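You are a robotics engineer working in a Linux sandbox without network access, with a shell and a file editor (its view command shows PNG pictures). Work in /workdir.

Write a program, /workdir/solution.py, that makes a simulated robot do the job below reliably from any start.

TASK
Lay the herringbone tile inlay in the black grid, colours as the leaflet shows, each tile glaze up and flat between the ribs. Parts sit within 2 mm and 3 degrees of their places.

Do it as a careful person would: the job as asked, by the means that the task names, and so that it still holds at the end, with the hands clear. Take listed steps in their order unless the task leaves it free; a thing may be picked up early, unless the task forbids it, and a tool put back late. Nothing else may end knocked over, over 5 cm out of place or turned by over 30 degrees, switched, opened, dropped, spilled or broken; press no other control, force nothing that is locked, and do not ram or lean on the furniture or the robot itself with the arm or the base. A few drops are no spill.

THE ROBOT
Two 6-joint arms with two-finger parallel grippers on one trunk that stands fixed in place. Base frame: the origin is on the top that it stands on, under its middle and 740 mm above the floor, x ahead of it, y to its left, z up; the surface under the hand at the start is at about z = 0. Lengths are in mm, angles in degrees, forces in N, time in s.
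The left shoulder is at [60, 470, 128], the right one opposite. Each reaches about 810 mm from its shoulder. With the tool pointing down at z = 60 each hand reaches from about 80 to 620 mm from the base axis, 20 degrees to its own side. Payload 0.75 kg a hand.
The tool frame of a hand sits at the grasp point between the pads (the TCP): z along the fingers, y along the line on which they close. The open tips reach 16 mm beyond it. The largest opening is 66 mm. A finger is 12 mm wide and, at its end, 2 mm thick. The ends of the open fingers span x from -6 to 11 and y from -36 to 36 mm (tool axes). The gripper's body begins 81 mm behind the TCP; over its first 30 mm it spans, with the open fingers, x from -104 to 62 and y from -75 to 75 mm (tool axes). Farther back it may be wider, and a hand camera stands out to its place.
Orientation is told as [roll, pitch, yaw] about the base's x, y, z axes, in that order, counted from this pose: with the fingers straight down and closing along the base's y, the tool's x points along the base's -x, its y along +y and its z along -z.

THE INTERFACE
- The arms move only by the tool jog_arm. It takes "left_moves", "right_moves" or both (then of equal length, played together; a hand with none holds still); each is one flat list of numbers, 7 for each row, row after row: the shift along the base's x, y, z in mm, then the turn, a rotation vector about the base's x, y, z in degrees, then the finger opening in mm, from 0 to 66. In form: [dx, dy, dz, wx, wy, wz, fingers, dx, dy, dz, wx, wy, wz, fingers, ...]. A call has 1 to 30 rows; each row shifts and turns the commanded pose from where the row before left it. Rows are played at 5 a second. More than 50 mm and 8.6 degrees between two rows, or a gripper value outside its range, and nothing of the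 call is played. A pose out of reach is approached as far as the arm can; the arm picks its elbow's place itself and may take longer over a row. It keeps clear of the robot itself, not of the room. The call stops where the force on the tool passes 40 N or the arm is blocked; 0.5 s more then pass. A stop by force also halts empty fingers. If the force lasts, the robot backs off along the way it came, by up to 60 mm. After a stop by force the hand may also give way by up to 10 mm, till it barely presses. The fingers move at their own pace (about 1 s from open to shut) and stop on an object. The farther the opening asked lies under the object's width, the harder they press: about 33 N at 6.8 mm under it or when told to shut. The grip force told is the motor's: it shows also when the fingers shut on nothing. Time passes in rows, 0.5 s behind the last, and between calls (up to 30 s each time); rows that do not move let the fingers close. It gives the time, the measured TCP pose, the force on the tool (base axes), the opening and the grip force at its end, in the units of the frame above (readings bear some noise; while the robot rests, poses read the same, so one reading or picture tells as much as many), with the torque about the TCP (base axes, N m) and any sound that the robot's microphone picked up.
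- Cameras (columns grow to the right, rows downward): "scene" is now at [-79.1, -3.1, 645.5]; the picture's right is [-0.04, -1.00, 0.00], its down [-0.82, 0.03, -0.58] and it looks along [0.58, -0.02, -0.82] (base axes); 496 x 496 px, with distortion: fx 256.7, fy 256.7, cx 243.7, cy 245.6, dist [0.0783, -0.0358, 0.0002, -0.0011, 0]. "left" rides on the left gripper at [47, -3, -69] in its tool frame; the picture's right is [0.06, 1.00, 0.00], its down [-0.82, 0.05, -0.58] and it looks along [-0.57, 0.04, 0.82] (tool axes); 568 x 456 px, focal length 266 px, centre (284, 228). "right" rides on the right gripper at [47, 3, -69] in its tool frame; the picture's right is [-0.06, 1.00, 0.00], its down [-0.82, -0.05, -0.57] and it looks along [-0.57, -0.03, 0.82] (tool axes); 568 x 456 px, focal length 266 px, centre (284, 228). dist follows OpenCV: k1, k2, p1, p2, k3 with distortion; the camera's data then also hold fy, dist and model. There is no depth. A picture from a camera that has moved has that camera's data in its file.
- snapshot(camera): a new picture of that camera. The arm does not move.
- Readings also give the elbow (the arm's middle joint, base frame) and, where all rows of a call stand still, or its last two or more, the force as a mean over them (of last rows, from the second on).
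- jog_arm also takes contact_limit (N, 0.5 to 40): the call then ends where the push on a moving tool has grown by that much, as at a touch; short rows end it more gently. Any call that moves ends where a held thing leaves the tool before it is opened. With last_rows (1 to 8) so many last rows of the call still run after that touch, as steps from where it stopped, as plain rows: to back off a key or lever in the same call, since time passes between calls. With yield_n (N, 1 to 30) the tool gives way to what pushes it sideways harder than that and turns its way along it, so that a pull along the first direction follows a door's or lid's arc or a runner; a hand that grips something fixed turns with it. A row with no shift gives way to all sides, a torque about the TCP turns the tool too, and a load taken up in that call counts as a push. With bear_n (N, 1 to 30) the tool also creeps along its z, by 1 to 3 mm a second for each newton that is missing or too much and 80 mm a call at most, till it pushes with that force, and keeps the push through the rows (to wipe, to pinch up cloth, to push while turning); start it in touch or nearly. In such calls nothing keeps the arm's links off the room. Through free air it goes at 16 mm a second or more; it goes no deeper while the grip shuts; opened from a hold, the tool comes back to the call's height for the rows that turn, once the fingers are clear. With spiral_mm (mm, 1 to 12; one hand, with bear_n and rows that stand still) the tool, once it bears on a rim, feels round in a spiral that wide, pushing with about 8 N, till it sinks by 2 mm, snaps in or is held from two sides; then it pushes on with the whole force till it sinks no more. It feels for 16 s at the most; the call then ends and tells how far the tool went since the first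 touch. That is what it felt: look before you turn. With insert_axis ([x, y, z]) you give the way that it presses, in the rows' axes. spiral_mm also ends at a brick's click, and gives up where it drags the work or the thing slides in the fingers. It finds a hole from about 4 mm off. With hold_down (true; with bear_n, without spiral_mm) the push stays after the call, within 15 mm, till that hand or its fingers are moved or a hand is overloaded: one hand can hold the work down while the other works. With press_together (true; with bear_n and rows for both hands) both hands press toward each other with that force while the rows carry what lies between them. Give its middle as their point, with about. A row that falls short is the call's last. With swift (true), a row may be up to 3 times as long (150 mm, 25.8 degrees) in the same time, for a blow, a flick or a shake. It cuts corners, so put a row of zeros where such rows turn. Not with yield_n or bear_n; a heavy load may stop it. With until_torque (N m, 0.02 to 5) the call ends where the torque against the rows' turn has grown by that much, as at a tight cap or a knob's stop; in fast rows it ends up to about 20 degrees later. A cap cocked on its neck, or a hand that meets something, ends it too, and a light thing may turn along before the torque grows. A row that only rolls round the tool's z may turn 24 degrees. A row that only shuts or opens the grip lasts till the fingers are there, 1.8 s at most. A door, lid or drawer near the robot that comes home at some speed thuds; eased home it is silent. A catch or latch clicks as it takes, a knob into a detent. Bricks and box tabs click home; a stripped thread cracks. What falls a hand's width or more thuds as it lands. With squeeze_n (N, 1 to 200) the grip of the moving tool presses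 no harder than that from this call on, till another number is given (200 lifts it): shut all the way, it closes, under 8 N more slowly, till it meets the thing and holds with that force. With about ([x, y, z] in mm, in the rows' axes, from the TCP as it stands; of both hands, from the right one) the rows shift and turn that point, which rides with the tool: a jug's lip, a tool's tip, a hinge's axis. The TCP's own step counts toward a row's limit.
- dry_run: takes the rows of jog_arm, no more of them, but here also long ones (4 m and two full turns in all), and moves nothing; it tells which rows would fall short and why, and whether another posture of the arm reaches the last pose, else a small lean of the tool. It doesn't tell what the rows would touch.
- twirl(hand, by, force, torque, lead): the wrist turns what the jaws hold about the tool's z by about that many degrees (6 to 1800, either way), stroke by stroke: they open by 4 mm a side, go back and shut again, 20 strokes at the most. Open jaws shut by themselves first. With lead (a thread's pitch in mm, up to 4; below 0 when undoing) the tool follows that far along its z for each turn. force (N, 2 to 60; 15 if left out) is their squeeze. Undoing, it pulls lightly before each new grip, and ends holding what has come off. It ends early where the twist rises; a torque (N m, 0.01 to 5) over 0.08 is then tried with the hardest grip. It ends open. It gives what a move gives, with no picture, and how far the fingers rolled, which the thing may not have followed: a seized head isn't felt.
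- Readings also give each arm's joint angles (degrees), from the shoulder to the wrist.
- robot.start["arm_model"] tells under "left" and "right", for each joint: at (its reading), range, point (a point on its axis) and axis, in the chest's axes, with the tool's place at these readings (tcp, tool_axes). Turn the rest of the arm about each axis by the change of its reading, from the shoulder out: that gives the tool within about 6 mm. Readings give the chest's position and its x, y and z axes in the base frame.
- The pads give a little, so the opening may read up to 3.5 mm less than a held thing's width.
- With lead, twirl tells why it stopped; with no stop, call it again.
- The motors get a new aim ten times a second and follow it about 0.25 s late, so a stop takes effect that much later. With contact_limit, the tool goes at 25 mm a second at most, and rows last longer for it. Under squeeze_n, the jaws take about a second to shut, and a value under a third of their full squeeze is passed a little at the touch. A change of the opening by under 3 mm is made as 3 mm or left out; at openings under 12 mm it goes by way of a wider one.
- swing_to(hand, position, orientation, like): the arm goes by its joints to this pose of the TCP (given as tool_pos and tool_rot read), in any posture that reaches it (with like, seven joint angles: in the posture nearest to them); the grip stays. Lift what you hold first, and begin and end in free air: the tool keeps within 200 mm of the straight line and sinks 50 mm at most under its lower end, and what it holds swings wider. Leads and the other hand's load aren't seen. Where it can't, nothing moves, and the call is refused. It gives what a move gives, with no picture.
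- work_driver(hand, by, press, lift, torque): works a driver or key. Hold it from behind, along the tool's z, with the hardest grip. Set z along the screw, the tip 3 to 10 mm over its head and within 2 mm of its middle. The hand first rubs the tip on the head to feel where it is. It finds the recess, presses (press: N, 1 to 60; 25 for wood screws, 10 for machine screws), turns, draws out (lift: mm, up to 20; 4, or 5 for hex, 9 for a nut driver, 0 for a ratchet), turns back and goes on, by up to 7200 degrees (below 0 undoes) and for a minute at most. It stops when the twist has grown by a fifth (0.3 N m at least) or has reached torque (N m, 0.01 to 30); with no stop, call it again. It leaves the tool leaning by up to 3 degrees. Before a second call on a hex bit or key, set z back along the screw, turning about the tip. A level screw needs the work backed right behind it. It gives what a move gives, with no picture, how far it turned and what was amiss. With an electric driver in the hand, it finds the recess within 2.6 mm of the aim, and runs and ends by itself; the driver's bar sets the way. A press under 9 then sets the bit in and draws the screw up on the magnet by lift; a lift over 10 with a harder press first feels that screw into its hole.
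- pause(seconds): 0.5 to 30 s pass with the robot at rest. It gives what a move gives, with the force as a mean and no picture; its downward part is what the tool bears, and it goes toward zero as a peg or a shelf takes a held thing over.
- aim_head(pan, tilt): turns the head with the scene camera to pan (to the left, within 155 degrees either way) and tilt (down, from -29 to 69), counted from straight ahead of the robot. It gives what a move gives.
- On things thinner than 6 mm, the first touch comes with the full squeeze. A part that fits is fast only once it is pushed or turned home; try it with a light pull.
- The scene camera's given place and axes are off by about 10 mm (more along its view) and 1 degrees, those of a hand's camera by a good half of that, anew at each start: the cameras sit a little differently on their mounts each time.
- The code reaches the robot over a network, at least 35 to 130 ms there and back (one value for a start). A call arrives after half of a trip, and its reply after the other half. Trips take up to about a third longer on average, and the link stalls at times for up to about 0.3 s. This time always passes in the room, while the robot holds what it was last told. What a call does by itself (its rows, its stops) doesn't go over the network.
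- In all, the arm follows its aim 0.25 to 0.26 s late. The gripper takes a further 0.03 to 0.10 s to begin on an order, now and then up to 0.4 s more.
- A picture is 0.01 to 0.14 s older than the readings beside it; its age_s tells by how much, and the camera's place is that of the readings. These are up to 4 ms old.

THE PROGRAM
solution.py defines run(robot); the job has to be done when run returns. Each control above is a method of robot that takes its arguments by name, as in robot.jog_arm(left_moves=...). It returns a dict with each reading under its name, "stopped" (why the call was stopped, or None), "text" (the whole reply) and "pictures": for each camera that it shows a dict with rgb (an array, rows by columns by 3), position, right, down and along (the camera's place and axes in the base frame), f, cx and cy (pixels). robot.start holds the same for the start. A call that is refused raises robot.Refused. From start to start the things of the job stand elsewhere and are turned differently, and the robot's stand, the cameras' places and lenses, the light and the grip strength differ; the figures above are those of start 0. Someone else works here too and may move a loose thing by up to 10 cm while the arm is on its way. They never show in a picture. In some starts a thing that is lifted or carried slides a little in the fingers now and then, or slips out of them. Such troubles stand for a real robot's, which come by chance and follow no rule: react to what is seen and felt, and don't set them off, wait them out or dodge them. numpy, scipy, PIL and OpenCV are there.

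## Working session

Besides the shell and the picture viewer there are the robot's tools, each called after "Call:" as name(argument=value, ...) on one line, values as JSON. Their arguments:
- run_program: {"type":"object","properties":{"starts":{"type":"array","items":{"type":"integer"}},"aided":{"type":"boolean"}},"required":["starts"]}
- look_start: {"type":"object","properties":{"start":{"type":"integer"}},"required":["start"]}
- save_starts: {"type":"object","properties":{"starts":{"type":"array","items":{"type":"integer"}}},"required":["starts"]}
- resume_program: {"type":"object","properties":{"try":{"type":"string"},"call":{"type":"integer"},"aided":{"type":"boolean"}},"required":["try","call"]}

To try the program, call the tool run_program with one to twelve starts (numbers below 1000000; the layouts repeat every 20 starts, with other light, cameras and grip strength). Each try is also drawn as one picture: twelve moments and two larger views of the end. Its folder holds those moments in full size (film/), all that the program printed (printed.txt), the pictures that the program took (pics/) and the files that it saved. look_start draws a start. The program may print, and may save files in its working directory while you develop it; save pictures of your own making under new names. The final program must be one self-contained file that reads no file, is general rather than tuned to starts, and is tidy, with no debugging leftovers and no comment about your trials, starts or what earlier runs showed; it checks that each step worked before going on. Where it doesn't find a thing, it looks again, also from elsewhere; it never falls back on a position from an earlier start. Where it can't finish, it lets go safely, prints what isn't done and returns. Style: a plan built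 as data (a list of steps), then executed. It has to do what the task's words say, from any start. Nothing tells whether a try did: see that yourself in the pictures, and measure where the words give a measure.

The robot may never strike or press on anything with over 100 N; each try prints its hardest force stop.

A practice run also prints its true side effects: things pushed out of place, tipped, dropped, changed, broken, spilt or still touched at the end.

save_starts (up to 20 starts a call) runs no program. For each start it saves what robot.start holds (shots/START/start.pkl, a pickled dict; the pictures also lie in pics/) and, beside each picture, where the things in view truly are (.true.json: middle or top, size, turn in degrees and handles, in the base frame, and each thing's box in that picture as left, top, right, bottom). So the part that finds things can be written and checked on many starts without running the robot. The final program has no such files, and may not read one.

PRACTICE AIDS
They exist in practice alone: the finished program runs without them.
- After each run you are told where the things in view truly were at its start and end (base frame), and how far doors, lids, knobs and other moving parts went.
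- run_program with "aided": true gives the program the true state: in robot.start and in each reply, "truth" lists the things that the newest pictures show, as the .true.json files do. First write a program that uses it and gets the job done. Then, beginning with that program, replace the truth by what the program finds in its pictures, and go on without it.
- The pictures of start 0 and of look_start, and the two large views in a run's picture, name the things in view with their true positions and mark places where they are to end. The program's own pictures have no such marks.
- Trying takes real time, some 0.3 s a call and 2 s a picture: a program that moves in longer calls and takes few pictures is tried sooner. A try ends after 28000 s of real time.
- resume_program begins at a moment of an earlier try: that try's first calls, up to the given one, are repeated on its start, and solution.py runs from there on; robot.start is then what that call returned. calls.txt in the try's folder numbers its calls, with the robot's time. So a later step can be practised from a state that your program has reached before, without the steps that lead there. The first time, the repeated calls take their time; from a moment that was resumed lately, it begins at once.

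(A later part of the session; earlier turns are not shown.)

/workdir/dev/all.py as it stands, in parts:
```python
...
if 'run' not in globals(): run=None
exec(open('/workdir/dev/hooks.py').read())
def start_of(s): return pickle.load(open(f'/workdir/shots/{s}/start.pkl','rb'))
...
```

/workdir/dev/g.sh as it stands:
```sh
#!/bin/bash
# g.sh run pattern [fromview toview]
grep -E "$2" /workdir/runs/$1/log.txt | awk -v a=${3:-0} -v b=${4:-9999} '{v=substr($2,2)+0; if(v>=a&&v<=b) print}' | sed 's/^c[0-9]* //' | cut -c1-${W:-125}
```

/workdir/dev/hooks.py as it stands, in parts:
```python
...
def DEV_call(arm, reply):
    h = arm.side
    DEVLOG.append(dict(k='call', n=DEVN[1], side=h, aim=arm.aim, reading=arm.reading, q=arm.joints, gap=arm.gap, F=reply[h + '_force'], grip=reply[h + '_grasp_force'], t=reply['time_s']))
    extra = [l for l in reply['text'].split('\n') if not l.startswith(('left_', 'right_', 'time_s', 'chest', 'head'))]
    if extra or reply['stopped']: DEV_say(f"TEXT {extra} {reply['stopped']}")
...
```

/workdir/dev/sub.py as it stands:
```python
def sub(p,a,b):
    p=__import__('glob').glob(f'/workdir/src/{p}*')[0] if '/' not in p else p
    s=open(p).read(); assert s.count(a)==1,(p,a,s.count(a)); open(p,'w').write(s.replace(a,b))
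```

Call:
run_program(starts=[28,3,13,17,11,16], aided=true)

```text
start 28: the program ran to its end; ended at 513 s after 320 calls; force stops 0; side effects: none; picture: runs/015_start28/film.png
truly, at the start (base frame, mm): square inlay tile middle [385.0, 372.0, 18.0], turned -90.0 degrees; long inlay tile middle [366.0, 260.0, 18.0], turned -90.0 degrees; square inlay tile middle [276.0, -346.0, 18.0], turned 162.0 degrees; long inlay tile middle [447.0, -220.0, 18.0], turned -90.0 degrees; long inlay tile middle [193.0, -233.0, 18.0], turned 118.0 degrees; long inlay tile middle [285.0, 260.0, 18.0], turned -90.0 degrees; long inlay tile middle [285.0, -220.0, 18.0], turned -90.0 degrees; long inlay tile middle [204.0, 260.0, 18.0], turned -90.0 degrees; long inlay tile middle [446.0, 246.0, 18.0], turned -115.0 degrees; long inlay tile middle [366.0, -220.0, 18.0], turned -90.0 degrees; square inlay tile middle [285.0, 372.0, 18.0], turned -90.0 degrees; square inlay tile middle [385.0, -332.0, 18.0], turned -90.0 degrees; setting grid middle [335.0, 20.0, 17.0], turned -90.0 degrees; tile work board middle [325.0, 20.0, 10.0], turned -90.0 degrees; inlay leaflet middle [605.0, 20.0, 133.0], turned -90.0 degrees
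truly, at the end (base frame, mm): square inlay tile middle [413.0, 125.0, 23.0], turned -90.0 degrees; long inlay tile middle [257.0, 99.0, 23.0], turned -90.0 degrees; square inlay tile middle [258.0, 21.0, 23.0], turned 180.0 degrees; long inlay tile middle [414.0, -57.0, 23.0], turned -90.0 degrees; long inlay tile middle [362.0, -5.0, 23.0], turned 90.0 degrees; long inlay tile middle [336.0, 125.0, 23.0], turned -180.0 degrees; long inlay tile middle [336.0, -83.0, 23.0], turned 0.0 degrees; long inlay tile middle [310.0, 47.0, 23.0], turned -90.0 degrees; long inlay tile middle [388.0, 73.0, 23.0], turned 180.0 degrees; long inlay tile middle [284.0, -31.0, 23.0], turned 1.0 degrees; square inlay tile middle [414.0, 21.0, 23.0], turned -90.0 degrees; square inlay tile middle [257.0, -83.0, 23.0], turned -90.0 degrees; drop cloth middle [429.0, -539.0, 25.0], its own corners [[508.0, -636.0, 7.0], [461.0, -542.0, 1.0], [510.0, -462.0, 40.0], [346.0, -536.0, 3.0]], 16% lying open
Trouble in carry: the pocket is not to be seen
All tiles lie flat in their pockets.

start 3: the program ran to its end; ended at 482 s after 291 calls; force stops 0; side effects: none; picture: runs/015_start3/film.png
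truly, at the start (base frame, mm): square inlay tile middle [435.0, 372.0, 18.0], turned -90.0 degrees; long inlay tile middle [416.0, 260.0, 18.0], turned -90.0 degrees; square inlay tile middle [335.0, -332.0, 18.0], turned -90.0 degrees; long inlay tile middle [497.0, -220.0, 18.0], turned -90.0 degrees; long inlay tile middle [254.0, -220.0, 18.0], turned -90.0 degrees; long inlay tile middle [337.0, 250.0, 18.0], turned -102.0 degrees; long inlay tile middle [333.0, -208.0, 18.0], turned 81.0 degrees; long inlay tile middle [234.0, 252.0, 18.0], turned 17.0 degrees; long inlay tile middle [497.0, 260.0, 18.0], turned -90.0 degrees; long inlay tile middle [413.0, -204.0, 18.0], turned 84.0 degrees; square inlay tile middle [330.0, 358.0, 18.0], turned 94.0 degrees; square inlay tile middle [435.0, -332.0, 18.0], turned -90.0 degrees; setting grid middle [385.0, 20.0, 17.0], turned -90.0 degrees; tile work board middle [375.0, 20.0, 10.0], turned -90.0 degrees; inlay leaflet middle [657.0, 27.0, 133.0], turned -90.0 degrees
truly, at the end (base frame, mm): square inlay tile middle [463.0, 124.0, 23.0], turned -90.0 degrees; long inlay tile middle [308.0, 99.0, 23.0], turned -90.0 degrees; square inlay tile middle [308.0, 21.0, 23.0], turned 0.0 degrees; long inlay tile middle [463.0, -57.0, 23.0], turned -90.0 degrees; long inlay tile middle [411.0, -5.0, 23.0], turned 90.0 degrees; long inlay tile middle [386.0, 125.0, 23.0], turned -180.0 degrees; long inlay tile middle [386.0, -83.0, 23.0], turned -180.0 degrees; long inlay tile middle [360.0, 47.0, 23.0], turned 89.0 degrees; long inlay tile middle [438.0, 73.0, 23.0], turned -180.0 degrees; long inlay tile middle [334.0, -31.0, 23.0], turned 180.0 degrees; square inlay tile middle [463.0, 21.0, 23.0], turned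 90.0 degrees; square inlay tile middle [307.0, -84.0, 23.0], turned 0.0 degrees; drop cloth middle [479.0, -539.0, 25.0], its own corners [[558.0, -636.0, 7.0], [511.0, -542.0, 1.0], [560.0, -462.0, 40.0], [396.0, -536.0, 3.0]], 16% lying open
Trouble in carry: stopped in row 11 (right hand): the held thing left the tool; the commanded pose is now the measured one
All tiles lie flat in their pockets.

start 13: the program ran to its end; ended at 465 s after 289 calls; force stops 0; side effects: none; picture: runs/015_start13/film.png
truly, at the start (base frame, mm): square inlay tile middle [435.0, 272.0, 18.0], turned -90.0 degrees; long inlay tile middle [416.0, 160.0, 18.0], turned -90.0 degrees; square inlay tile middle [334.0, -414.0, 18.0], turned 72.0 degrees; long inlay tile middle [497.0, -320.0, 18.0], turned -90.0 degrees; long inlay tile middle [239.0, -316.0, 18.0], turned 89.0 degrees; long inlay tile middle [335.0, 160.0, 18.0], turned -90.0 degrees; long inlay tile middle [335.0, -320.0, 18.0], turned -90.0 degrees; long inlay tile middle [254.0, 160.0, 18.0], turned -90.0 degrees; long inlay tile middle [497.0, 160.0, 18.0], turned -90.0 degrees; long inlay tile middle [416.0, -320.0, 18.0], turned -90.0 degrees; square inlay tile middle [320.0, 263.0, 18.0], turned -47.0 degrees; square inlay tile middle [435.0, -432.0, 18.0], turned -90.0 degrees; setting grid middle [385.0, -80.0, 17.0], turned -90.0 degrees; tile work board middle [375.0, -80.0, 10.0], turned -90.0 degrees; inlay leaflet middle [661.0, -87.0, 133.0], turned -90.0 degrees; drop cloth middle [479.0, -639.0, 25.0], its own corners [[558.0, -736.0, 7.0], [511.0, -642.0, 1.0], [560.0, -562.0, 40.0], [396.0, -636.0, 3.0]], 16% lying open
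truly, at the end (base frame, mm): square inlay tile middle [463.0, 24.0, 23.0], turned -90.0 degrees; long inlay tile middle [438.0, -28.0, 23.0], turned -180.0 degrees; square inlay tile middle [464.0, -79.0, 23.0], turned 90.0 degrees; long inlay tile middle [464.0, -158.0, 23.0], turned -90.0 degrees; long inlay tile middle [412.0, -105.0, 23.0], turned 90.0 degrees; long inlay tile middle [386.0, 24.0, 23.0], turned -180.0 degrees; long inlay tile middle [386.0, -184.0, 23.0], turned -180.0 degrees; long inlay tile middle [360.0, -53.0, 23.0], turned -90.0 degrees; long inlay tile middle [307.0, -2.0, 23.0], turned -90.0 degrees; long inlay tile middle [334.0, -131.0, 23.0], turned 0.0 degrees; square inlay tile middle [308.0, -79.0, 23.0], turned 0.0 degrees; square inlay tile middle [307.0, -184.0, 23.0], turned -90.0 degrees; drop cloth middle [479.0, -639.0, 25.0], its own corners [[558.0, -736.0, 7.0], [511.0, -642.0, 1.0], [560.0, -562.0, 40.0], [396.0, -636.0, 3.0]], 16% lying open
All tiles lie flat in their pockets.

start 17: the program ran to its end; ended at 435 s after 270 calls; force stops 0; side effects: none; picture: runs/015_start17/film.png
truly, at the start (base frame, mm): square inlay tile middle [385.0, 372.0, 18.0], turned -90.0 degrees; long inlay tile middle [366.0, 260.0, 18.0], turned -90.0 degrees; square inlay tile middle [285.0, -332.0, 18.0], turned -90.0 degrees; long inlay tile middle [450.0, -239.0, 18.0], turned 87.0 degrees; long inlay tile middle [204.0, -220.0, 18.0], turned -90.0 degrees; long inlay tile middle [285.0, 260.0, 18.0], turned -90.0 degrees; long inlay tile middle [285.0, -220.0, 18.0], turned -90.0 degrees; long inlay tile middle [204.0, 260.0, 18.0], turned -90.0 degrees; long inlay tile middle [461.0, 298.0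, 18.0], turned 94.0 degrees; long inlay tile middle [366.0, -220.0, 18.0], turned -90.0 degrees; square inlay tile middle [285.0, 372.0, 18.0], turned -90.0 degrees; square inlay tile middle [394.0, -348.0, 18.0], turned 125.0 degrees; setting grid middle [335.0, 20.0, 17.0], turned -90.0 degrees; tile work board middle [325.0, 20.0, 10.0], turned -90.0 degrees; inlay leaflet middle [605.0, 20.0, 133.0], turned -90.0 degrees
truly, at the end (base frame, mm): square inlay tile middle [413.0, 125.0, 23.0], turned -90.0 degrees; long inlay tile middle [257.0, 100.0, 23.0], turned -90.0 degrees; square inlay tile middle [258.0, 21.0, 23.0], turned 0.0 degrees; long inlay tile middle [414.0, -58.0, 23.0], turned 90.0 degrees; long inlay tile middle [362.0, -5.0, 23.0], turned -90.0 degrees; long inlay tile middle [335.0, 125.0, 23.0], turned 0.0 degrees; long inlay tile middle [336.0, -84.0, 23.0], turned 0.0 degrees; long inlay tile middle [310.0, 46.0, 23.0], turned -90.0 degrees; long inlay tile middle [388.0, 72.0, 23.0], turned 0.0 degrees; long inlay tile middle [284.0, -30.0, 23.0], turned 0.0 degrees; square inlay tile middle [414.0, 21.0, 23.0], turned -90.0 degrees; square inlay tile middle [258.0, -83.0, 23.0], turned -180.0 degrees; drop cloth middle [429.0, -539.0, 25.0], its own corners [[508.0, -636.0, 7.0], [461.0, -542.0, 1.0], [510.0, -462.0, 40.0], [346.0, -536.0, 3.0]], 16% lying open
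All tiles lie flat in their pockets.

start 11: the program ran to its end; ended at 458 s after 281 calls; force stops 0; side effects: none; picture: runs/015_start11/film.png
truly, at the start (base frame, mm): square inlay tile middle [435.0, 322.0, 18.0], turned -90.0 degrees; long inlay tile middle [416.0, 210.0, 18.0], turned -90.0 degrees; square inlay tile middle [335.0, -382.0, 18.0], turned -90.0 degrees; long inlay tile middle [497.0, -270.0, 18.0], turned -90.0 degrees; long inlay tile middle [254.0, -270.0, 18.0], turned -90.0 degrees; long inlay tile middle [335.0, 210.0, 18.0], turned -90.0 degrees; long inlay tile middle [335.0, -270.0, 18.0], turned -90.0 degrees; long inlay tile middle [254.0, 210.0, 18.0], turned -90.0 degrees; long inlay tile middle [497.0, 210.0, 18.0], turned -90.0 degrees; long inlay tile middle [416.0, -270.0, 18.0], turned -90.0 degrees; square inlay tile middle [335.0, 322.0, 18.0], turned -90.0 degrees; square inlay tile middle [447.0, -389.0, 18.0], turned 28.0 degrees; setting grid middle [385.0, -30.0, 17.0], turned -90.0 degrees; tile work board middle [375.0, -30.0, 10.0], turned -90.0 degrees; inlay leaflet middle [660.0, -89.0, 133.0], turned -91.0 degrees
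truly, at the end (base frame, mm): square inlay tile middle [464.0, 74.0, 23.0], turned -91.0 degrees; long inlay tile middle [438.0, 22.0, 23.0], turned 180.0 degrees; square inlay tile middle [464.0, -29.0, 23.0], turned -90.0 degrees; long inlay tile middle [463.0, -108.0, 23.0], turned -90.0 degrees; long inlay tile middle [412.0, -55.0, 23.0], turned -90.0 degrees; long inlay tile middle [386.0, 75.0, 23.0], turned -180.0 degrees; long inlay tile middle [385.0, -133.0, 23.0], turned 180.0 degrees; long inlay tile middle [360.0, -3.0, 23.0], turned -90.0 degrees; long inlay tile middle [308.0, 49.0, 23.0], turned -90.0 degrees; long inlay tile middle [334.0, -81.0, 23.0], turned 0.0 degrees; square inlay tile middle [307.0, -29.0, 23.0], turned -90.0 degrees; square inlay tile middle [307.0, -134.0, 23.0], turned 90.0 degrees; drop cloth middle [478.0, -590.0, 25.0], its own corners [[558.0, -687.0, 7.0], [511.0, -593.0, 1.0], [560.0, -512.0, 40.0], [396.0, -586.0, 3.0]], 16% lying open
Trouble in sight: the long white tile is not where it was
All tiles lie flat in their pockets.

start 16: the program ran to its end; ended at 454 s after 274 calls; force stops 0; side effects: none; picture: runs/015_start16/film.png
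truly, at the start (base frame, mm): square inlay tile middle [435.0, 322.0, 18.0], turned -90.0 degrees; long inlay tile middle [416.0, 210.0, 18.0], turned -90.0 degrees; square inlay tile middle [331.0, -396.0, 18.0], turned 75.0 degrees; long inlay tile middle [497.0, -270.0, 18.0], turned -90.0 degrees; long inlay tile middle [254.0, -270.0, 18.0], turned -90.0 degrees; long inlay tile middle [335.0, 210.0, 18.0], turned -90.0 degrees; long inlay tile middle [335.0, -270.0, 18.0], turned -90.0 degrees; long inlay tile middle [243.0, 197.0, 18.0], turned -47.0 degrees; long inlay tile middle [517.0, 239.0, 18.0], turned -153.0 degrees; long inlay tile middle [416.0, -270.0, 18.0], turned -90.0 degrees; square inlay tile middle [315.0, 332.0, 18.0], turned -114.0 degrees; square inlay tile middle [435.0, -382.0, 18.0], turned -90.0 degrees; setting grid middle [385.0, -30.0, 17.0], turned -90.0 degrees; tile work board middle [375.0, -30.0, 10.0], turned -90.0 degrees; inlay leaflet middle [660.0, -54.0, 133.0], turned -89.0 degrees; drop cloth middle [478.0, -590.0, 25.0], its own corners [[558.0, -687.0, 7.0], [511.0, -593.0, 1.0], [560.0, -512.0, 40.0], [396.0, -586.0, 3.0]], 16% lying open
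truly, at the end (base frame, mm): square inlay tile middle [463.0, 75.0, 23.0], turned -89.0 degrees; long inlay tile middle [307.0, 49.0, 23.0], turned -90.0 degrees; square inlay tile middle [464.0, -29.0, 23.0], turned 90.0 degrees; long inlay tile middle [463.0, -108.0, 23.0], turned -90.0 degrees; long inlay tile middle [412.0, -55.0, 23.0], turned -90.0 degrees; long inlay tile middle [386.0, 75.0, 23.0], turned -179.0 degrees; long inlay tile middle [385.0, -134.0, 23.0], turned 180.0 degrees; long inlay tile middle [359.0, -3.0, 23.0], turned 90.0 degrees; long inlay tile middle [438.0, 23.0, 23.0], turned -180.0 degrees; long inlay tile middle [334.0, -81.0, 23.0], turned 0.0 degrees; square inlay tile middle [308.0, -30.0, 23.0], turned 180.0 degrees; square inlay tile middle [307.0, -134.0, 23.0], turned 0.0 degrees; drop cloth middle [478.0, -590.0, 25.0], its own corners [[558.0, -687.0, 7.0], [511.0, -593.0, 1.0], [560.0, -512.0, 40.0], [396.0, -586.0, 3.0]], 16% lying open
All tiles lie flat in their pockets.
```

```bash
cd /workdir && ls runs/015_start3 && for s in 28 3 13 17 11 16; do echo "--- $s"; dev/g.sh 015_start$s "TROUBLE|BAD|TEXT|touch"; done; dev/g.sh 015_start28 "SEAT"
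```

```text
calls.txt
film
film.png
log.pkl
log.txt
pics
printed.txt
solution.py
--- 28
v2 TEXT ["left joints allow a turn about the tool's z of: [170.0, -170.0]"] None
v3 TEXT ["left joints allow a turn about the tool's z of: [170.0, -170.0]"] None
v3 TEXT ["right joints allow a turn about the tool's z of: [170.0, -170.0]"] None
v4 TEXT ["right joints allow a turn about the tool's z of: [170.0, -170.0]"] None
v5 TEXT ["left joints allow a turn about the tool's z of: [250.0, -90.0]"] None
v6 TEXT ["left joints allow a turn about the tool's z of: [250.0, -90.0]"] None
v7 TEXT ["left joints allow a turn about the tool's z of: [250.0, -90.0]"] None
v7 TEXT ["left joints allow a turn about the tool's z of: [250.0, -90.0]"] None
v7 TEXT ["left joints allow a turn about the tool's z of: [260.0, -90.0]"] None
v8 TEXT ["left joints allow a turn about the tool's z of: [290.0, -50.0]"] None
v9 TEXT ["left joints allow a turn about the tool's z of: [290.0, -50.0]"] None
v10 TEXT ["left joints allow a turn about the tool's z of: [290.0, -50.0]"] None
v10 TEXT ["left joints allow a turn about the tool's z of: [290.0, -60.0]"] None
v10 TEXT ["left joints allow a turn about the tool's z of: [290.0, -60.0]"] None
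v10 TEXT ["left joints allow a turn about the tool's z of: [290.0, -60.0]"] None
v10 TEXT ["left joints allow a turn about the tool's z of: [290.0, -60.0]"] None
v10 TEXT ["left joints allow a turn about the tool's z of: [290.0, -60.0]"] None
v10 TEXT ["left joints allow a turn about the tool's z of: [290.0, -60.0]"] None
v11 TEXT ["left joints allow a turn about the tool's z of: [290.0, -60.0]"] None
v11 TEXT ["left joints allow a turn about the tool's z of: [290.0, -60.0]"] None
v11 TEXT ["left joints allow a turn about the tool's z of: [290.0, -60.0]"] None
v12 TEXT ["left joints allow a turn about the tool's z of: [290.0, -60.0]"] None
v12 TEXT ["left joints allow a turn about the tool's z of: [290.0, -50.0]"] None
v13 TEXT ["left joints allow a turn about the tool's z of: [160.0, -180.0]"] None
v13 TEXT ["left joints allow a turn about the tool's z of: [100.0, -240.0]"] None
v14 TEXT ["left joints allow a turn about the tool's z of: [100.0, -240.0]"] None
v15 TEXT ["left joints allow a turn about the tool's z of: [110.0, -240.0]"] None
v15 TEXT ["left joints allow a turn about the tool's z of: [110.0, -240.0]"] None
v15 TEXT ["left joints allow a turn about the tool's z of: [100.0, -240.0]"] None
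v16 TEXT ["left joints allow a turn about the tool's z of: [60.0, -280.0]"] None
v17 TEXT ["left joints allow a turn about the tool's z of: [60.0, -280.0]"] None
v18 TEXT ["left joints allow a turn about the tool's z of: [60.0, -280.0]"] None
v18 TEXT ["left joints allow a turn about the tool's z of: [60.0, -280.0]"] None
v18 TEXT ["left joints allow a turn about the tool's z of: [60.0, -280.0]"] None
v18 TEXT ["left joints allow a turn about the tool's z of: [60.0, -280.0]"] None
v19 TEXT ["left joints allow a turn about the tool's z of: [60.0, -280.0]"] None
v19 TEXT ["left joints allow a turn about the tool's z of: [60.0, -280.0]"] None
v20 TEXT ["left joints allow a turn about the tool's z of: [170.0, -170.0]"] None
v20 TEXT ["left joints allow a turn about the tool's z of: [240.0, -100.0]"] None
v20 TEXT ["left joints allow a turn about the tool's z of: [250.0, -100.0]"] None
v21 TEXT ["left joints allow a turn about the tool's z of: [240.0, -100.0]"] None
v22 TEXT ["left joints allow a turn about the tool's z of: [240.0, -100.0]"] None
v22 TEXT ["left joints allow a turn about the tool's z of: [240.0, -100.0]"] None
v22 TEXT ["left joints allow a turn about the tool's z of: [240.0, -100.0]"] None
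v22 TEXT ["left joints allow a turn about the tool's z of: [250.0, -100.0]"] None
v23 TEXT ["left joints allow a turn about the tool's z of: [300.0, -50.0]"] None
v24 TEXT ["left joints allow a turn about the tool's z of: [300.0, -50.0]"] None
v25 TEXT ["left joints allow a turn about the tool's z of: [300.0, -50.0]"] None
v25 TEXT ["left joints allow a turn about the tool's z of: [300.0, -50.0]"] None
v26 TEXT ["left joints allow a turn about the tool's z of: [300.0, -50.0]"] None
v26 TEXT ["left joints allow a turn about the tool's z of: [300.0, -40.0]"] None
v27 TEXT ["left joints allow a turn about the tool's z of: [170.0, -170.0]"] None
v27 TEXT ["left joints allow a turn about the tool's z of: [140.0, -200.0]"] None
v28 TEXT ["left joints allow a turn about the tool's z of: [140.0, -200.0]"] None
v29 TEXT ["left joints allow a turn about the tool's z of: [140.0, -200.0]"] None
v29 TEXT ["left joints allow a turn about the tool's z of: [140.0, -200.0]"] None
v29 TEXT ["left joints allow a turn about the tool's z of: [140.0, -200.0]"] None
v30 TEXT ["left joints allow a turn about the tool's z of: [210.0, -130.0]"] None
v31 locate BAD 0.76 0.09 n161 offset [2.3 5.0 -4.6 | 3.9 -0.1 -0.4]
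v31 locate BAD 0.76 0.07 n161 offset [2.3 5.0 -4.6 | 3.9 -0.1 -0.4]
v31 TROUBLE carry: the pocket is not to be seen
v31 TEXT ["left joints allow a turn about the tool's z of: [140.0, -200.0]"] None
v31 TEXT ["left joints allow a turn about the tool's z of: [140.0, -200.0]"] None
v31 TEXT ["left joints allow a turn about the tool's z of: [140.0, -200.0]"] None
v31 TEXT ["left joints allow a turn about the tool's z of: [140.0, -200.0]"] None
v31 TEXT ["left joints allow a turn about the tool's z of: [170.0, -170.0]"] None
v32 TEXT ["left joints allow a turn about the tool's z of: [140.0, -210.0]"] None
v33 TEXT ["left joints allow a turn about the tool's z of: [140.0, -210.0]"] None
v33 TEXT ["left joints allow a turn about the tool's z of: [140.0, -210.0]"] None
v34 TEXT ["left joints allow a turn about the tool's z of: [140.0, -210.0]"] None
v34 TEXT ["left joints allow a turn about the tool's z of: [140.0, -210.0]"] None
v34 TEXT ["left joints allow a turn about the tool's z of: [140.0, -210.0]"] None
v34 TEXT ["left joints allow a turn about the tool's z of: [140.0, -210.0]"] None
v35 TEXT ["left joints allow a turn about the tool's z of: [60.0, -290.0]"] None
v36 TEXT ["left joints allow a turn about the tool's z of: [60.0, -280.0]"] None
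v37 TEXT ["left joints allow a turn about the tool's z of: [60.0, -280.0]"] None
v37 TEXT ["left joints allow a turn about the tool's z of: [60.0, -280.0]"] None
v37 TEXT ["left joints allow a turn about the tool's z of: [60.0, -280.0]"] None
v37 TEXT ["left joints allow a turn about the tool's z of: [60.0, -280.0]"] None
v38 TEXT ["left joints allow a turn about the tool's z of: [60.0, -280.0]"] None
v38 TEXT ["left joints allow a turn about the tool's z of: [60.0, -280.0]"] None
v38 TEXT ["left joints allow a turn about the tool's z of: [60.0, -280.0]"] None
v38 TEXT ["left joints allow a turn about the tool's z of: [60.0, -280.0]"] None
v38 TEXT ["left joints allow a turn about the tool's z of: [60.0, -280.0]"] None
v39 TEXT ["left joints allow a turn about the tool's z of: [60.0, -280.0]"] None
v39 TEXT ["left joints allow a turn about the tool's z of: [60.0, -290.0]"] None
v40 TEXT ["left joints allow a turn about the tool's z of: [150.0, -190.0]"] None
v40 TEXT ["left joints allow a turn about the tool's z of: [170.0, -170.0]"] None
v40 TEXT ["right joints allow a turn about the tool's z of: [80.0, -260.0]"] None
v41 TEXT ["right joints allow a turn about the tool's z of: [90.0, -260.0]"] None
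v42 TEXT ["right joints allow a turn about the tool's z of: [90.0, -250.0]"] None
v42 TEXT ["right joints allow a turn about the tool's z of: [90.0, -250.0]"] None
v42 TEXT ["right joints allow a turn about the tool's z of: [90.0, -250.0]"] None
v42 TEXT ["right joints allow a turn about the tool's z of: [80.0, -260.0]"] None
v43 TEXT ["right joints allow a turn about the tool's z of: [40.0, -310.0]"] None
v44 TEXT ["right joints allow a turn about the tool's z of: [40.0, -300.0]"] None
v45 TEXT ["right joints allow a turn about the tool's z of: [40.0, -300.0]"] None
v45 TEXT ["right joints allow a turn about the tool's z of: [40.0, -300.0]"] None
v46 TEXT ["right joints allow a turn about the tool's z of: [40.0, -300.0]"] None
v46 TEXT ["right joints allow a turn about the tool's z of: [40.0, -300.0]"] None
v47 TEXT ["right joints allow a turn about the tool's z of: [70.0, -270.0]"] None
v48 TEXT ["right joints allow a turn about the tool's z of: [70.0, -270.0]"] None
v49 TEXT ["right joints allow a turn about the tool's z of: [80.0, -270.0]"] None
v49 TEXT ["right joints allow a turn about the tool's z of: [70.0, -270.0]"] None
v49 TEXT ["right joints allow a turn about the tool's z of: [70.0, -270.0]"] None
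v49 TEXT ["right joints allow a turn about the tool's z of: [70.0, -270.0]"] None
v50 TEXT ["right joints allow a turn about the tool's z of: [50.0, -300.0]"] None
v51 TEXT ["right joints allow a turn about the tool's z of: [50.0, -290.0]"] None
v52 TEXT ["right joints allow a turn about the tool's z of: [50.0, -290.0]"] None
v52 TEXT ["right joints allow a turn about the tool's z of: [50.0, -290.0]"] None
v52 TEXT ["right joints allow a turn about the tool's z of: [50.0, -290.0]"] None
v52 TEXT ["right joints allow a turn about the tool's z of: [50.0, -290.0]"] None
v52 TEXT ["right joints allow a turn about the tool's z of: [50.0, -290.0]"] None
v52 TEXT ["right joints allow a turn about the tool's z of: [50.0, -290.0]"] None
v52 TEXT ["right joints allow a turn about the tool's z of: [50.0, -290.0]"] None
v53 TEXT ["right joints allow a turn about the tool's z of: [50.0, -290.0]"] None
v53 TEXT ["right joints allow a turn about the tool's z of: [50.0, -300.0]"] None
v54 TEXT ["right joints allow a turn about the tool's z of: [170.0, -170.0]"] None
v54 TEXT ["left joints allow a turn about the tool's z of: [150.0, -200.0]"] None
v55 TEXT ["left joints allow a turn about the tool's z of: [150.0, -200.0]"] None
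v56 TEXT ["left joints allow a turn about the tool's z of: [150.0, -200.0]"] None
v56 TEXT ["left joints allow a turn about the tool's z of: [150.0, -200.0]"] None
v56 TEXT ["left joints allow a turn about the tool's z of: [150.0, -200.0]"] None
v56 TEXT ["left joints allow a turn about the tool's z of: [150.0, -200.0]"] None
v57 TEXT ["left joints allow a turn about the tool's z of: [140.0, -200.0]"] None
v58 TEXT ["left joints allow a turn about the tool's z of: [140.0, -200.0]"] None
v59 TEXT ["left joints allow a turn about the tool's z of: [140.0, -200.0]"] None
v60 TEXT ["left joints allow a turn about the tool's z of: [140.0, -200.0]"] None
v60 TEXT ["left joints allow a turn about the tool's z of: [140.0, -200.0]"] None
v61 TEXT ["left joints allow a turn about the tool's z of: [170.0, -170.0]"] None
v61 TEXT ["right joints allow a turn about the tool's z of: [210.0, -130.0]"] None
v62 TEXT ["right joints allow a turn about the tool's z of: [210.0, -130.0]"] None
v63 TEXT ["right joints allow a turn about the tool's z of: [210.0, -130.0]"] None
v63 TEXT ["right joints allow a turn about the tool's z of: [210.0, -130.0]"] None
v63 TEXT ["right joints allow a turn about the tool's z of: [210.0, -130.0]"] None
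v64 TEXT ["right joints allow a turn about the tool's z of: [270.0, -70.0]"] None
v65 TEXT ["right joints allow a turn about the tool's z of: [270.0, -70.0]"] None
v66 TEXT ["right joints allow a turn about the tool's z of: [270.0, -80.0]"] None
v66 TEXT ["right joints allow a turn about the tool's z of: [270.0, -80.0]"] None
v66 TEXT ["right joints allow a turn about the tool's z of: [270.0, -80.0]"] None
v66 TEXT ["right joints allow a turn about the tool's z of: [270.0, -80.0]"] None
v67 TEXT ["right joints allow a turn about the tool's z of: [270.0, -80.0]"] None
v67 TEXT ["right joints allow a turn about the tool's z of: [270.0, -70.0]"] None
v68 TEXT ["right joints allow a turn about the tool's z of: [270.0, -80.0]"] None
v68 TEXT ["right joints allow a turn about the tool's z of: [270.0, -80.0]"] None
v68 TEXT ["right joints allow a turn about the tool's z of: [270.0, -80.0]"] None
v68 touch [0.1 -0.4 1.0 | 0.1 1.6 0.1] [-0.8, 0.0, 7.2]
v68 TEXT ["right joints allow a turn about the tool's z of: [270.0, -80.0]"] None
v68 TEXT ["right joints allow a turn about the tool's z of: [270.0, -80.0]"] None
v68 TEXT ["right joints allow a turn about the tool's z of: [270.0, -80.0]"] None
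v68 TEXT ["right joints allow a turn about the tool's z of: [270.0, -80.0]"] None
v68 TEXT ["right joints allow a turn about the tool's z of: [270.0, -70.0]"] None
v69 TEXT ["right joints allow a turn about the tool's z of: [270.0, -80.0]"] None
v69 TEXT ["right joints allow a turn about the tool's z of: [270.0, -80.0]"] None
v69 TEXT ["right joints allow a turn about the tool's z of: [270.0, -80.0]"] None
v69 touch [0.2 0.2 0.3 | 0.0 1.7 -0.1] [-0.7, -0.2, 4.3]
v69 TEXT ["right joints allow a turn about the tool's z of: [270.0, -80.0]"] None
v69 TEXT ["right joints allow a turn about the tool's z of: [270.0, -80.0]"] None
v69 TEXT ["right joints allow a turn about the tool's z of: [270.0, -80.0]"] None
v69 TEXT ["right joints allow a turn about the tool's z of: [270.0, -70.0]"] None
v70 TEXT ["right joints allow a turn about the tool's z of: [200.0, -140.0]"] None
v71 TEXT ["right joints allow a turn about the tool's z of: [200.0, -140.0]"] None
v71 TEXT ["right joints allow a turn about the tool's z of: [200.0, -140.0]"] None
v72 TEXT ["right joints allow a turn about the tool's z of: [200.0, -140.0]"] None
v72 TEXT ["right joints allow a turn about the tool's z of: [200.0, -140.0]"] None
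v72 TEXT ["right joints allow a turn about the tool's z of: [200.0, -140.0]"] None
v73 TEXT ["right joints allow a turn about the tool's z of: [280.0, -70.0]"] None
v74 TEXT ["right joints allow a turn about the tool's z of: [280.0, -70.0]"] None
v75 TEXT ["right joints allow a turn about the tool's z of: [270.0, -70.0]"] None
v75 TEXT ["right joints allow a turn about the tool's z of: [270.0, -70.0]"] None
v75 TEXT ["right joints allow a turn about the tool's z of: [270.0, -70.0]"] None
v76 TEXT ["right joints allow a turn about the tool's z of: [270.0, -70.0]"] None
v76 TEXT ["right joints allow a turn about the tool's z of: [280.0, -70.0]"] None
v77 TEXT ["right joints allow a turn about the tool's z of: [190.0, -150.0]"] None
v77 TEXT ["right joints allow a turn about the tool's z of: [170.0, -170.0]"] None
v77 TEXT ["left joints allow a turn about the tool's z of: [130.0, -210.0]"] None
v78 TEXT ["left joints allow a turn about the tool's z of: [130.0, -210.0]"] None
v78 TEXT ["left joints allow a turn about the tool's z of: [130.0, -210.0]"] None
v79 TEXT ["left joints allow a turn about the tool's z of: [130.0, -210.0]"] None
v79 TEXT ["left joints allow a turn about the tool's z of: [130.0, -210.0]"] None
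v79 TEXT ["left joints allow a turn about the tool's z of: [130.0, -210.0]"] None
v80 TEXT ["left joints allow a turn about the tool's z of: [150.0, -190.0]"] None
v81 TEXT ["left joints allow a turn about the tool's z of: [150.0, -190.0]"] None
v82 TEXT ["left joints allow a turn about the tool's z of: [150.0, -190.0]"] None
< truncated lines 195-1007 >
...ints allow a turn about the tool's z of: [290.0, -50.0]"] None
v11 TEXT ["left joints allow a turn about the tool's z of: [290.0, -50.0]"] None
v12 TEXT ["left joints allow a turn about the tool's z of: [170.0, -180.0]"] None
v12 TEXT ["left joints allow a turn about the tool's z of: [70.0, -270.0]"] None
v13 TEXT ["left joints allow a turn about the tool's z of: [70.0, -270.0]"] None
v14 TEXT ["left joints allow a turn about the tool's z of: [80.0, -270.0]"] None
v14 TEXT ["left joints allow a turn about the tool's z of: [80.0, -270.0]"] None
v14 TEXT ["left joints allow a turn about the tool's z of: [70.0, -270.0]"] None
v15 TEXT ["left joints allow a turn about the tool's z of: [60.0, -280.0]"] None
v16 TEXT ["left joints allow a turn about the tool's z of: [60.0, -280.0]"] None
v17 TEXT ["left joints allow a turn about the tool's z of: [60.0, -280.0]"] None
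v17 TEXT ["left joints allow a turn about the tool's z of: [60.0, -280.0]"] None
v17 TEXT ["left joints allow a turn about the tool's z of: [60.0, -280.0]"] None
v17 TEXT ["left joints allow a turn about the tool's z of: [60.0, -280.0]"] None
v17 TEXT ["left joints allow a turn about the tool's z of: [60.0, -280.0]"] None
v17 TEXT ["left joints allow a turn about the tool's z of: [60.0, -280.0]"] None
v18 TEXT ["left joints allow a turn about the tool's z of: [60.0, -280.0]"] None
v18 TEXT ["left joints allow a turn about the tool's z of: [60.0, -280.0]"] None
v18 TEXT ["left joints allow a turn about the tool's z of: [60.0, -280.0]"] None
v18 TEXT ["left joints allow a turn about the tool's z of: [60.0, -280.0]"] None
v19 TEXT ["left joints allow a turn about the tool's z of: [60.0, -280.0]"] None
v19 TEXT ["left joints allow a turn about the tool's z of: [60.0, -280.0]"] None
v20 TEXT ["left joints allow a turn about the tool's z of: [150.0, -190.0]"] None
v20 TEXT ["left joints allow a turn about the tool's z of: [170.0, -170.0]"] None
v20 TEXT ["right joints allow a turn about the tool's z of: [110.0, -230.0]"] None
v21 TEXT ["right joints allow a turn about the tool's z of: [110.0, -240.0]"] None
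v22 TEXT ["right joints allow a turn about the tool's z of: [110.0, -230.0]"] None
v22 TEXT ["right joints allow a turn about the tool's z of: [110.0, -230.0]"] None
v22 TEXT ["right joints allow a turn about the tool's z of: [110.0, -230.0]"] None
v22 TEXT ["right joints allow a turn about the tool's z of: [110.0, -230.0]"] None
v22 TEXT ["right joints allow a turn about the tool's z of: [100.0, -240.0]"] None
v23 TEXT ["right joints allow a turn about the tool's z of: [50.0, -290.0]"] None
v24 TEXT ["right joints allow a turn about the tool's z of: [60.0, -290.0]"] None
v25 TEXT ["right joints allow a turn about the tool's z of: [60.0, -290.0]"] None
v25 TEXT ["right joints allow a turn about the tool's z of: [60.0, -290.0]"] None
v25 TEXT ["right joints allow a turn about the tool's z of: [60.0, -290.0]"] None
v25 TEXT ["right joints allow a turn about the tool's z of: [60.0, -290.0]"] None
v25 TEXT ["right joints allow a turn about the tool's z of: [60.0, -290.0]"] None
v26 TEXT ["right joints allow a turn about the tool's z of: [60.0, -290.0]"] None
v26 TEXT ["right joints allow a turn about the tool's z of: [50.0, -290.0]"] None
v27 TEXT ["right joints allow a turn about the tool's z of: [170.0, -170.0]"] None
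v27 TEXT ["left joints allow a turn about the tool's z of: [140.0, -210.0]"] None
v28 TEXT ["left joints allow a turn about the tool's z of: [140.0, -210.0]"] None
v29 TEXT ["left joints allow a turn about the tool's z of: [140.0, -200.0]"] None
v29 TEXT ["left joints allow a turn about the tool's z of: [140.0, -200.0]"] None
v29 TEXT ["left joints allow a turn about the tool's z of: [140.0, -210.0]"] None
v30 TEXT ["left joints allow a turn about the tool's z of: [60.0, -280.0]"] None
v31 TEXT ["left joints allow a turn about the tool's z of: [60.0, -280.0]"] None
v32 TEXT ["left joints allow a turn about the tool's z of: [60.0, -280.0]"] None
v33 TEXT ["left joints allow a turn about the tool's z of: [60.0, -280.0]"] None
v33 TEXT ["left joints allow a turn about the tool's z of: [60.0, -280.0]"] None
v34 TEXT ["left joints allow a turn about the tool's z of: [150.0, -190.0]"] None
v34 TEXT ["left joints allow a turn about the tool's z of: [170.0, -170.0]"] None
v34 TEXT ["right joints allow a turn about the tool's z of: [60.0, -290.0]"] None
v35 TEXT ["right joints allow a turn about the tool's z of: [60.0, -280.0]"] None
v36 TEXT ["right joints allow a turn about the tool's z of: [60.0, -280.0]"] None
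v36 TEXT ["right joints allow a turn about the tool's z of: [60.0, -280.0]"] None
v36 TEXT ["right joints allow a turn about the tool's z of: [60.0, -290.0]"] None
v37 TEXT ["right joints allow a turn about the tool's z of: [40.0, -300.0]"] None
v38 TEXT ["right joints allow a turn about the tool's z of: [40.0, -300.0]"] None
v39 TEXT ["right joints allow a turn about the tool's z of: [40.0, -300.0]"] None
v39 TEXT ["right joints allow a turn about the tool's z of: [40.0, -300.0]"] None
v39 TEXT ["right joints allow a turn about the tool's z of: [40.0, -300.0]"] None
v39 TEXT ["right joints allow a turn about the tool's z of: [40.0, -300.0]"] None
v40 TEXT ["right joints allow a turn about the tool's z of: [40.0, -300.0]"] None
v40 TEXT ["right joints allow a turn about the tool's z of: [40.0, -300.0]"] None
v41 TEXT ["right joints allow a turn about the tool's z of: [80.0, -260.0]"] None
v42 TEXT ["right joints allow a turn about the tool's z of: [80.0, -260.0]"] None
v43 TEXT ["right joints allow a turn about the tool's z of: [80.0, -260.0]"] None
v43 TEXT ["right joints allow a turn about the tool's z of: [80.0, -260.0]"] None
v43 TEXT ["right joints allow a turn about the tool's z of: [80.0, -270.0]"] None
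v44 TEXT ["right joints allow a turn about the tool's z of: [60.0, -290.0]"] None
v45 TEXT ["right joints allow a turn about the tool's z of: [60.0, -290.0]"] None
v46 TEXT ["right joints allow a turn about the tool's z of: [60.0, -290.0]"] None
v46 TEXT ["right joints allow a turn about the tool's z of: [60.0, -290.0]"] None
v46 TEXT ["right joints allow a turn about the tool's z of: [60.0, -290.0]"] None
v47 TEXT ["right joints allow a turn about the tool's z of: [60.0, -290.0]"] None
v47 TEXT ["right joints allow a turn about the tool's z of: [60.0, -290.0]"] None
v48 TEXT ["right joints allow a turn about the tool's z of: [170.0, -170.0]"] None
v48 TEXT ["left joints allow a turn about the tool's z of: [180.0, -170.0]"] None
v49 TEXT ["left joints allow a turn about the tool's z of: [180.0, -170.0]"] None
v50 TEXT ["left joints allow a turn about the tool's z of: [180.0, -170.0]"] None
v50 TEXT ["left joints allow a turn about the tool's z of: [180.0, -170.0]"] None
v50 TEXT ["left joints allow a turn about the tool's z of: [180.0, -170.0]"] None
v51 TEXT ["left joints allow a turn about the tool's z of: [300.0, -50.0]"] None
v51 TEXT ["left joints allow a turn about the tool's z of: [310.0, -40.0]"] None
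v52 TEXT ["left joints allow a turn about the tool's z of: [310.0, -40.0]"] None
v53 TEXT ["left joints allow a turn about the tool's z of: [310.0, -40.0]"] None
v53 TEXT ["left joints allow a turn about the tool's z of: [310.0, -40.0]"] None
v53 TEXT ["left joints allow a turn about the tool's z of: [310.0, -40.0]"] None
v53 TEXT ["left joints allow a turn about the tool's z of: [310.0, -40.0]"] None
v53 TEXT ["left joints allow a turn about the tool's z of: [310.0, -40.0]"] None
v53 TEXT ["left joints allow a turn about the tool's z of: [310.0, -40.0]"] None
v54 TEXT ["left joints allow a turn about the tool's z of: [310.0, -40.0]"] None
v54 TEXT ["left joints allow a turn about the tool's z of: [310.0, -40.0]"] None
v55 TEXT ["left joints allow a turn about the tool's z of: [170.0, -170.0]"] None
v55 TEXT ["right joints allow a turn about the tool's z of: [220.0, -130.0]"] None
v56 TEXT ["right joints allow a turn about the tool's z of: [220.0, -130.0]"] None
v57 TEXT ["right joints allow a turn about the tool's z of: [220.0, -130.0]"] None
v57 TEXT ["right joints allow a turn about the tool's z of: [220.0, -130.0]"] None
v57 TEXT ["right joints allow a turn about the tool's z of: [220.0, -130.0]"] None
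v57 TEXT ["right joints allow a turn about the tool's z of: [220.0, -130.0]"] None
v57 TEXT ["right joints allow a turn about the tool's z of: [220.0, -130.0]"] None
v57 TEXT ["right joints allow a turn about the tool's z of: [220.0, -120.0]"] None
v58 TEXT ["right joints allow a turn about the tool's z of: [270.0, -70.0]"] None
v59 TEXT ["right joints allow a turn about the tool's z of: [270.0, -70.0]"] None
v60 TEXT ["right joints allow a turn about the tool's z of: [270.0, -70.0]"] None
v61 TEXT ["right joints allow a turn about the tool's z of: [270.0, -70.0]"] None
v61 TEXT ["right joints allow a turn about the tool's z of: [270.0, -70.0]"] None
v62 TEXT ["right joints allow a turn about the tool's z of: [210.0, -130.0]"] None
v63 TEXT ["right joints allow a turn about the tool's z of: [210.0, -130.0]"] None
v64 TEXT ["right joints allow a turn about the tool's z of: [210.0, -130.0]"] None
v64 TEXT ["right joints allow a turn about the tool's z of: [210.0, -130.0]"] None
v64 TEXT ["right joints allow a turn about the tool's z of: [210.0, -130.0]"] None
v65 TEXT ["right joints allow a turn about the tool's z of: [130.0, -210.0]"] None
v66 TEXT ["right joints allow a turn about the tool's z of: [130.0, -210.0]"] None
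v67 TEXT ["right joints allow a turn about the tool's z of: [130.0, -210.0]"] None
v68 TEXT ["right joints allow a turn about the tool's z of: [130.0, -210.0]"] None
v68 TEXT ["right joints allow a turn about the tool's z of: [130.0, -210.0]"] None
v69 TEXT ["right joints allow a turn about the tool's z of: [170.0, -170.0]"] None
v69 TEXT ["left joints allow a turn about the tool's z of: [280.0, -60.0]"] None
v70 TEXT ["left joints allow a turn about the tool's z of: [280.0, -60.0]"] None
v71 TEXT ["left joints allow a turn about the tool's z of: [280.0, -60.0]"] None
v71 TEXT ["left joints allow a turn about the tool's z of: [280.0, -60.0]"] None
v71 TEXT ["left joints allow a turn about the tool's z of: [280.0, -60.0]"] None
v72 TEXT ["left joints allow a turn about the tool's z of: [310.0, -30.0]"] None
v73 TEXT ["left joints allow a turn about the tool's z of: [310.0, -30.0]"] None
v74 TEXT ["left joints allow a turn about the tool's z of: [310.0, -30.0]"] None
v74 TEXT ["left joints allow a turn about the tool's z of: [310.0, -30.0]"] None
v74 TEXT ["left joints allow a turn about the tool's z of: [310.0, -30.0]"] None
v74 TEXT ["left joints allow a turn about the tool's z of: [310.0, -30.0]"] None
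v74 TEXT ["left joints allow a turn about the tool's z of: [310.0, -30.0]"] None
v75 TEXT ["left joints allow a turn about the tool's z of: [310.0, -30.0]"] None
v75 TEXT ["left joints allow a turn about the tool's z of: [310.0, -30.0]"] None
v76 TEXT ["left joints allow a turn about the tool's z of: [170.0, -170.0]"] None
v76 TEXT ["left joints allow a turn about the tool's z of: [120.0, -230.0]"] None
v77 TEXT ["left joints allow a turn about the tool's z of: [110.0, -230.0]"] None
v78 TEXT ["left joints allow a turn about the tool's z of: [120.0, -230.0]"] None
v78 TEXT ["left joints allow a turn about the tool's z of: [120.0, -230.0]"] None
v78 TEXT ["left joints allow a turn about the tool's z of: [120.0, -230.0]"] None
v78 TEXT ["left joints allow a turn about the tool's z of: [110.0, -230.0]"] None
v79 TEXT ["left joints allow a turn about the tool's z of: [70.0, -270.0]"] None
v80 TEXT ["left joints allow a turn about the tool's z of: [70.0, -270.0]"] None
v81 TEXT ["left joints allow a turn about the tool's z of: [70.0, -270.0]"] None
v81 TEXT ["left joints allow a turn about the tool's z of: [70.0, -270.0]"] None
v81 TEXT ["left joints allow a turn about the tool's z of: [70.0, -270.0]"] None
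v81 TEXT ["left joints allow a turn about the tool's z of: [70.0, -270.0]"] None
v81 TEXT ["left joints allow a turn about the tool's z of: [70.0, -270.0]"] None
v82 TEXT ["left joints allow a turn about the tool's z of: [70.0, -270.0]"] None
v82 TEXT ["left joints allow a turn about the tool's z of: [70.0, -270.0]"] None
v83 TEXT ["left joints allow a turn about the tool's z of: [160.0, -180.0]"] None
v83 TEXT ["left joints allow a turn about the tool's z of: [170.0, -170.0]"] None
v83 TEXT ["right joints allow a turn about the tool's z of: [100.0, -240.0]"] None
v84 TEXT ["right joints allow a turn about the tool's z of: [100.0, -250.0]"] None
v84 TEXT ["right joints allow a turn about the tool's z of: [100.0, -240.0]"] None
v85 TEXT ["right joints allow a turn about the tool's z of: [100.0, -240.0]"] None
v85 TEXT ["right joints allow a turn about the tool's z of: [100.0, -240.0]"] None
v85 TEXT ["right joints allow a turn about the tool's z of: [100.0, -240.0]"] None
v85 TEXT ["right joints allow a turn about the tool's z of: [90.0, -250.0]"] None
v86 TEXT ["right joints allow a turn about the tool's z of: [130.0, -210.0]"] None
v87 TEXT ["right joints allow a turn about the tool's z of: [130.0, -210.0]"] None
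v88 TEXT ["right joints allow a turn about the tool's z of: [130.0, -210.0]"] None
v88 TEXT ["right joints allow a turn about the tool's z of: [130.0, -210.0]"] None
v88 TEXT ["right joints allow a turn about the tool's z of: [130.0, -210.0]"] None
v89 TEXT ["right joints allow a turn about the tool's z of: [130.0, -210.0]"] None
v89 TEXT ["right joints allow a turn about the tool's z of: [130.0, -210.0]"] None
v90 TEXT ["right joints allow a turn about the tool's z of: [170.0, -170.0]"] None
v13 SEAT A [-0.2 0.3 -0.7 | -0.3 -0.6 -0.2] ptp 0.7 over 0.4 true [ 0.  0. -1.] yaw 0.0 tilt 0
v20 SEAT B [-0.5 -0.4 -0.4 | -0.3 -0.3 -0.3] ptp 0.7 over 0.6 true [ 0.  0. -1.] yaw 0.0 tilt 0
v27 SEAT C [0.3 -0.1 -0.1 | -0.2 0.2 0.2] ptp 0.3 over 0.4 true [ 1.  0. -1.] yaw 0.0 tilt 0
v40 SEAT D [0.0 -0.5 -0.4 | -0.1 -0.1 0.0] ptp 0.2 over 0.6 true [ 0. -1. -1.] yaw 0.0 tilt 0
v47 SEAT E [-0.0 0.3 -0.4 | -0.1 -0.5 -0.1] ptp 0.9 over 0.4 true [ 0.  0. -1.] yaw 0.0 tilt 0
v54 SEAT F [0.3 0.3 -0.1 | -0.1 0.1 -0.2] ptp 0.3 over 0.5 true [ 0.  0. -1.] yaw 0.0 tilt 0
v61 SEAT G [0.1 -0.5 -0.6 | -0.1 -0.2 -0.2] ptp 0.4 over 0.7 true [ 0.  0. -1.] yaw 0.0 tilt 0
v68 SEAT H [0.4 0.7 0.2 | 0.2 1.5 -0.1] ptp 2.8 over 0.9 true [-1.  0. -1.] yaw 0.0 tilt 0
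v69 SEAT H [0.2 0.9 0.1 | 0.1 1.8 -0.1] ptp 3.2 over 1.0 true [-1.  1. -1.] yaw 0.0 tilt 0
v70 SEAT H [-0.4 0.1 -0.6 | -0.1 0.4 -0.1] ptp 0.7 over 0.5 true [-1.  0. -1.] yaw 0.0 tilt 0
v77 SEAT I [0.5 0.5 0.4 | 0.0 0.4 0.5] ptp 0.8 over 0.9 true [-1. -1. -1.] yaw 0.0 tilt 0
v84 SEAT J [0.2 -0.6 -0.2 | 0.1 0.1 -0.1] ptp 0.3 over 0.7 true [-1.  0. -1.] yaw 0.0 tilt 0
v91 SEAT K [0.1 0.0 0.2 | -0.3 -0.9 0.1] ptp 1.0 over 0.4 true [-1. -1. -1.] yaw 0.0 tilt 0
v99 SEAT L [0.2 0.2 -0.0 | 0.3 0.2 0.0] ptp 0.4 over 0.3 true [ 1.  0. -1.] yaw 0.0 tilt 0
```

```bash
cd /workdir && python3 - <<'EOF'
exec(open('/workdir/dev/sub.py').read())
sub('/workdir/dev/hooks.py', "('left_', 'right_', 'time_s', 'chest', 'head')", "('left_', 'right_', 'left joints', 'right joints', 'time_s', 'chest', 'head')")
EOF
sed -i '/joints allow a turn.*\] None$/d' runs/015_*/log.txt
for s in 28 3 13 17 11 16; do echo "--- $s"; dev/g.sh 015_start$s "TROUBLE|BAD|TEXT|touch" | head -12; done
```

```text
--- 28
v31 locate BAD 0.76 0.09 n161 offset [2.3 5.0 -4.6 | 3.9 -0.1 -0.4]
v31 locate BAD 0.76 0.07 n161 offset [2.3 5.0 -4.6 | 3.9 -0.1 -0.4]
v31 TROUBLE carry: the pocket is not to be seen
v68 touch [0.1 -0.4 1.0 | 0.1 1.6 0.1] [-0.8, 0.0, 7.2]
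v69 touch [0.2 0.2 0.3 | 0.0 1.7 -0.1] [-0.7, -0.2, 4.3]
--- 3
v88 TEXT ["right joints allow a turn about the tool's z of: [100.0, -240.0]", 'stopped in row 11 (right hand): the held thing
v88 TROUBLE carry: stopped in row 11 (right hand): the held thing left the tool; the commanded pose is now the measured one
--- 13
v19 touch [-0.8 -0.2 0.1 | -0.1 1.4 -0.1] [0.9, -2.1, 5.2]
v28 find BAD square yellow tile 0.00 0.00 n0 d [0.0 -0.0 0.0 | 0.0 0.0 0.0]
--- 17
v20 find BAD long green tile 0.00 0.02 n0 d [-1.5 0.0 -0.5 | -0.0 -0.0 0.0]
--- 11
v55 find BAD long white tile 0.03 0.03 n3 d [-0.9 -0.9 0.1 | -0.1 0.1 -0.6]
v55 TROUBLE sight: the long white tile is not where it was
v57 find BAD square blue tile 0.00 0.00 n0 d [0.0 -0.0 0.0 | 0.0 0.0 0.0]
--- 16
```

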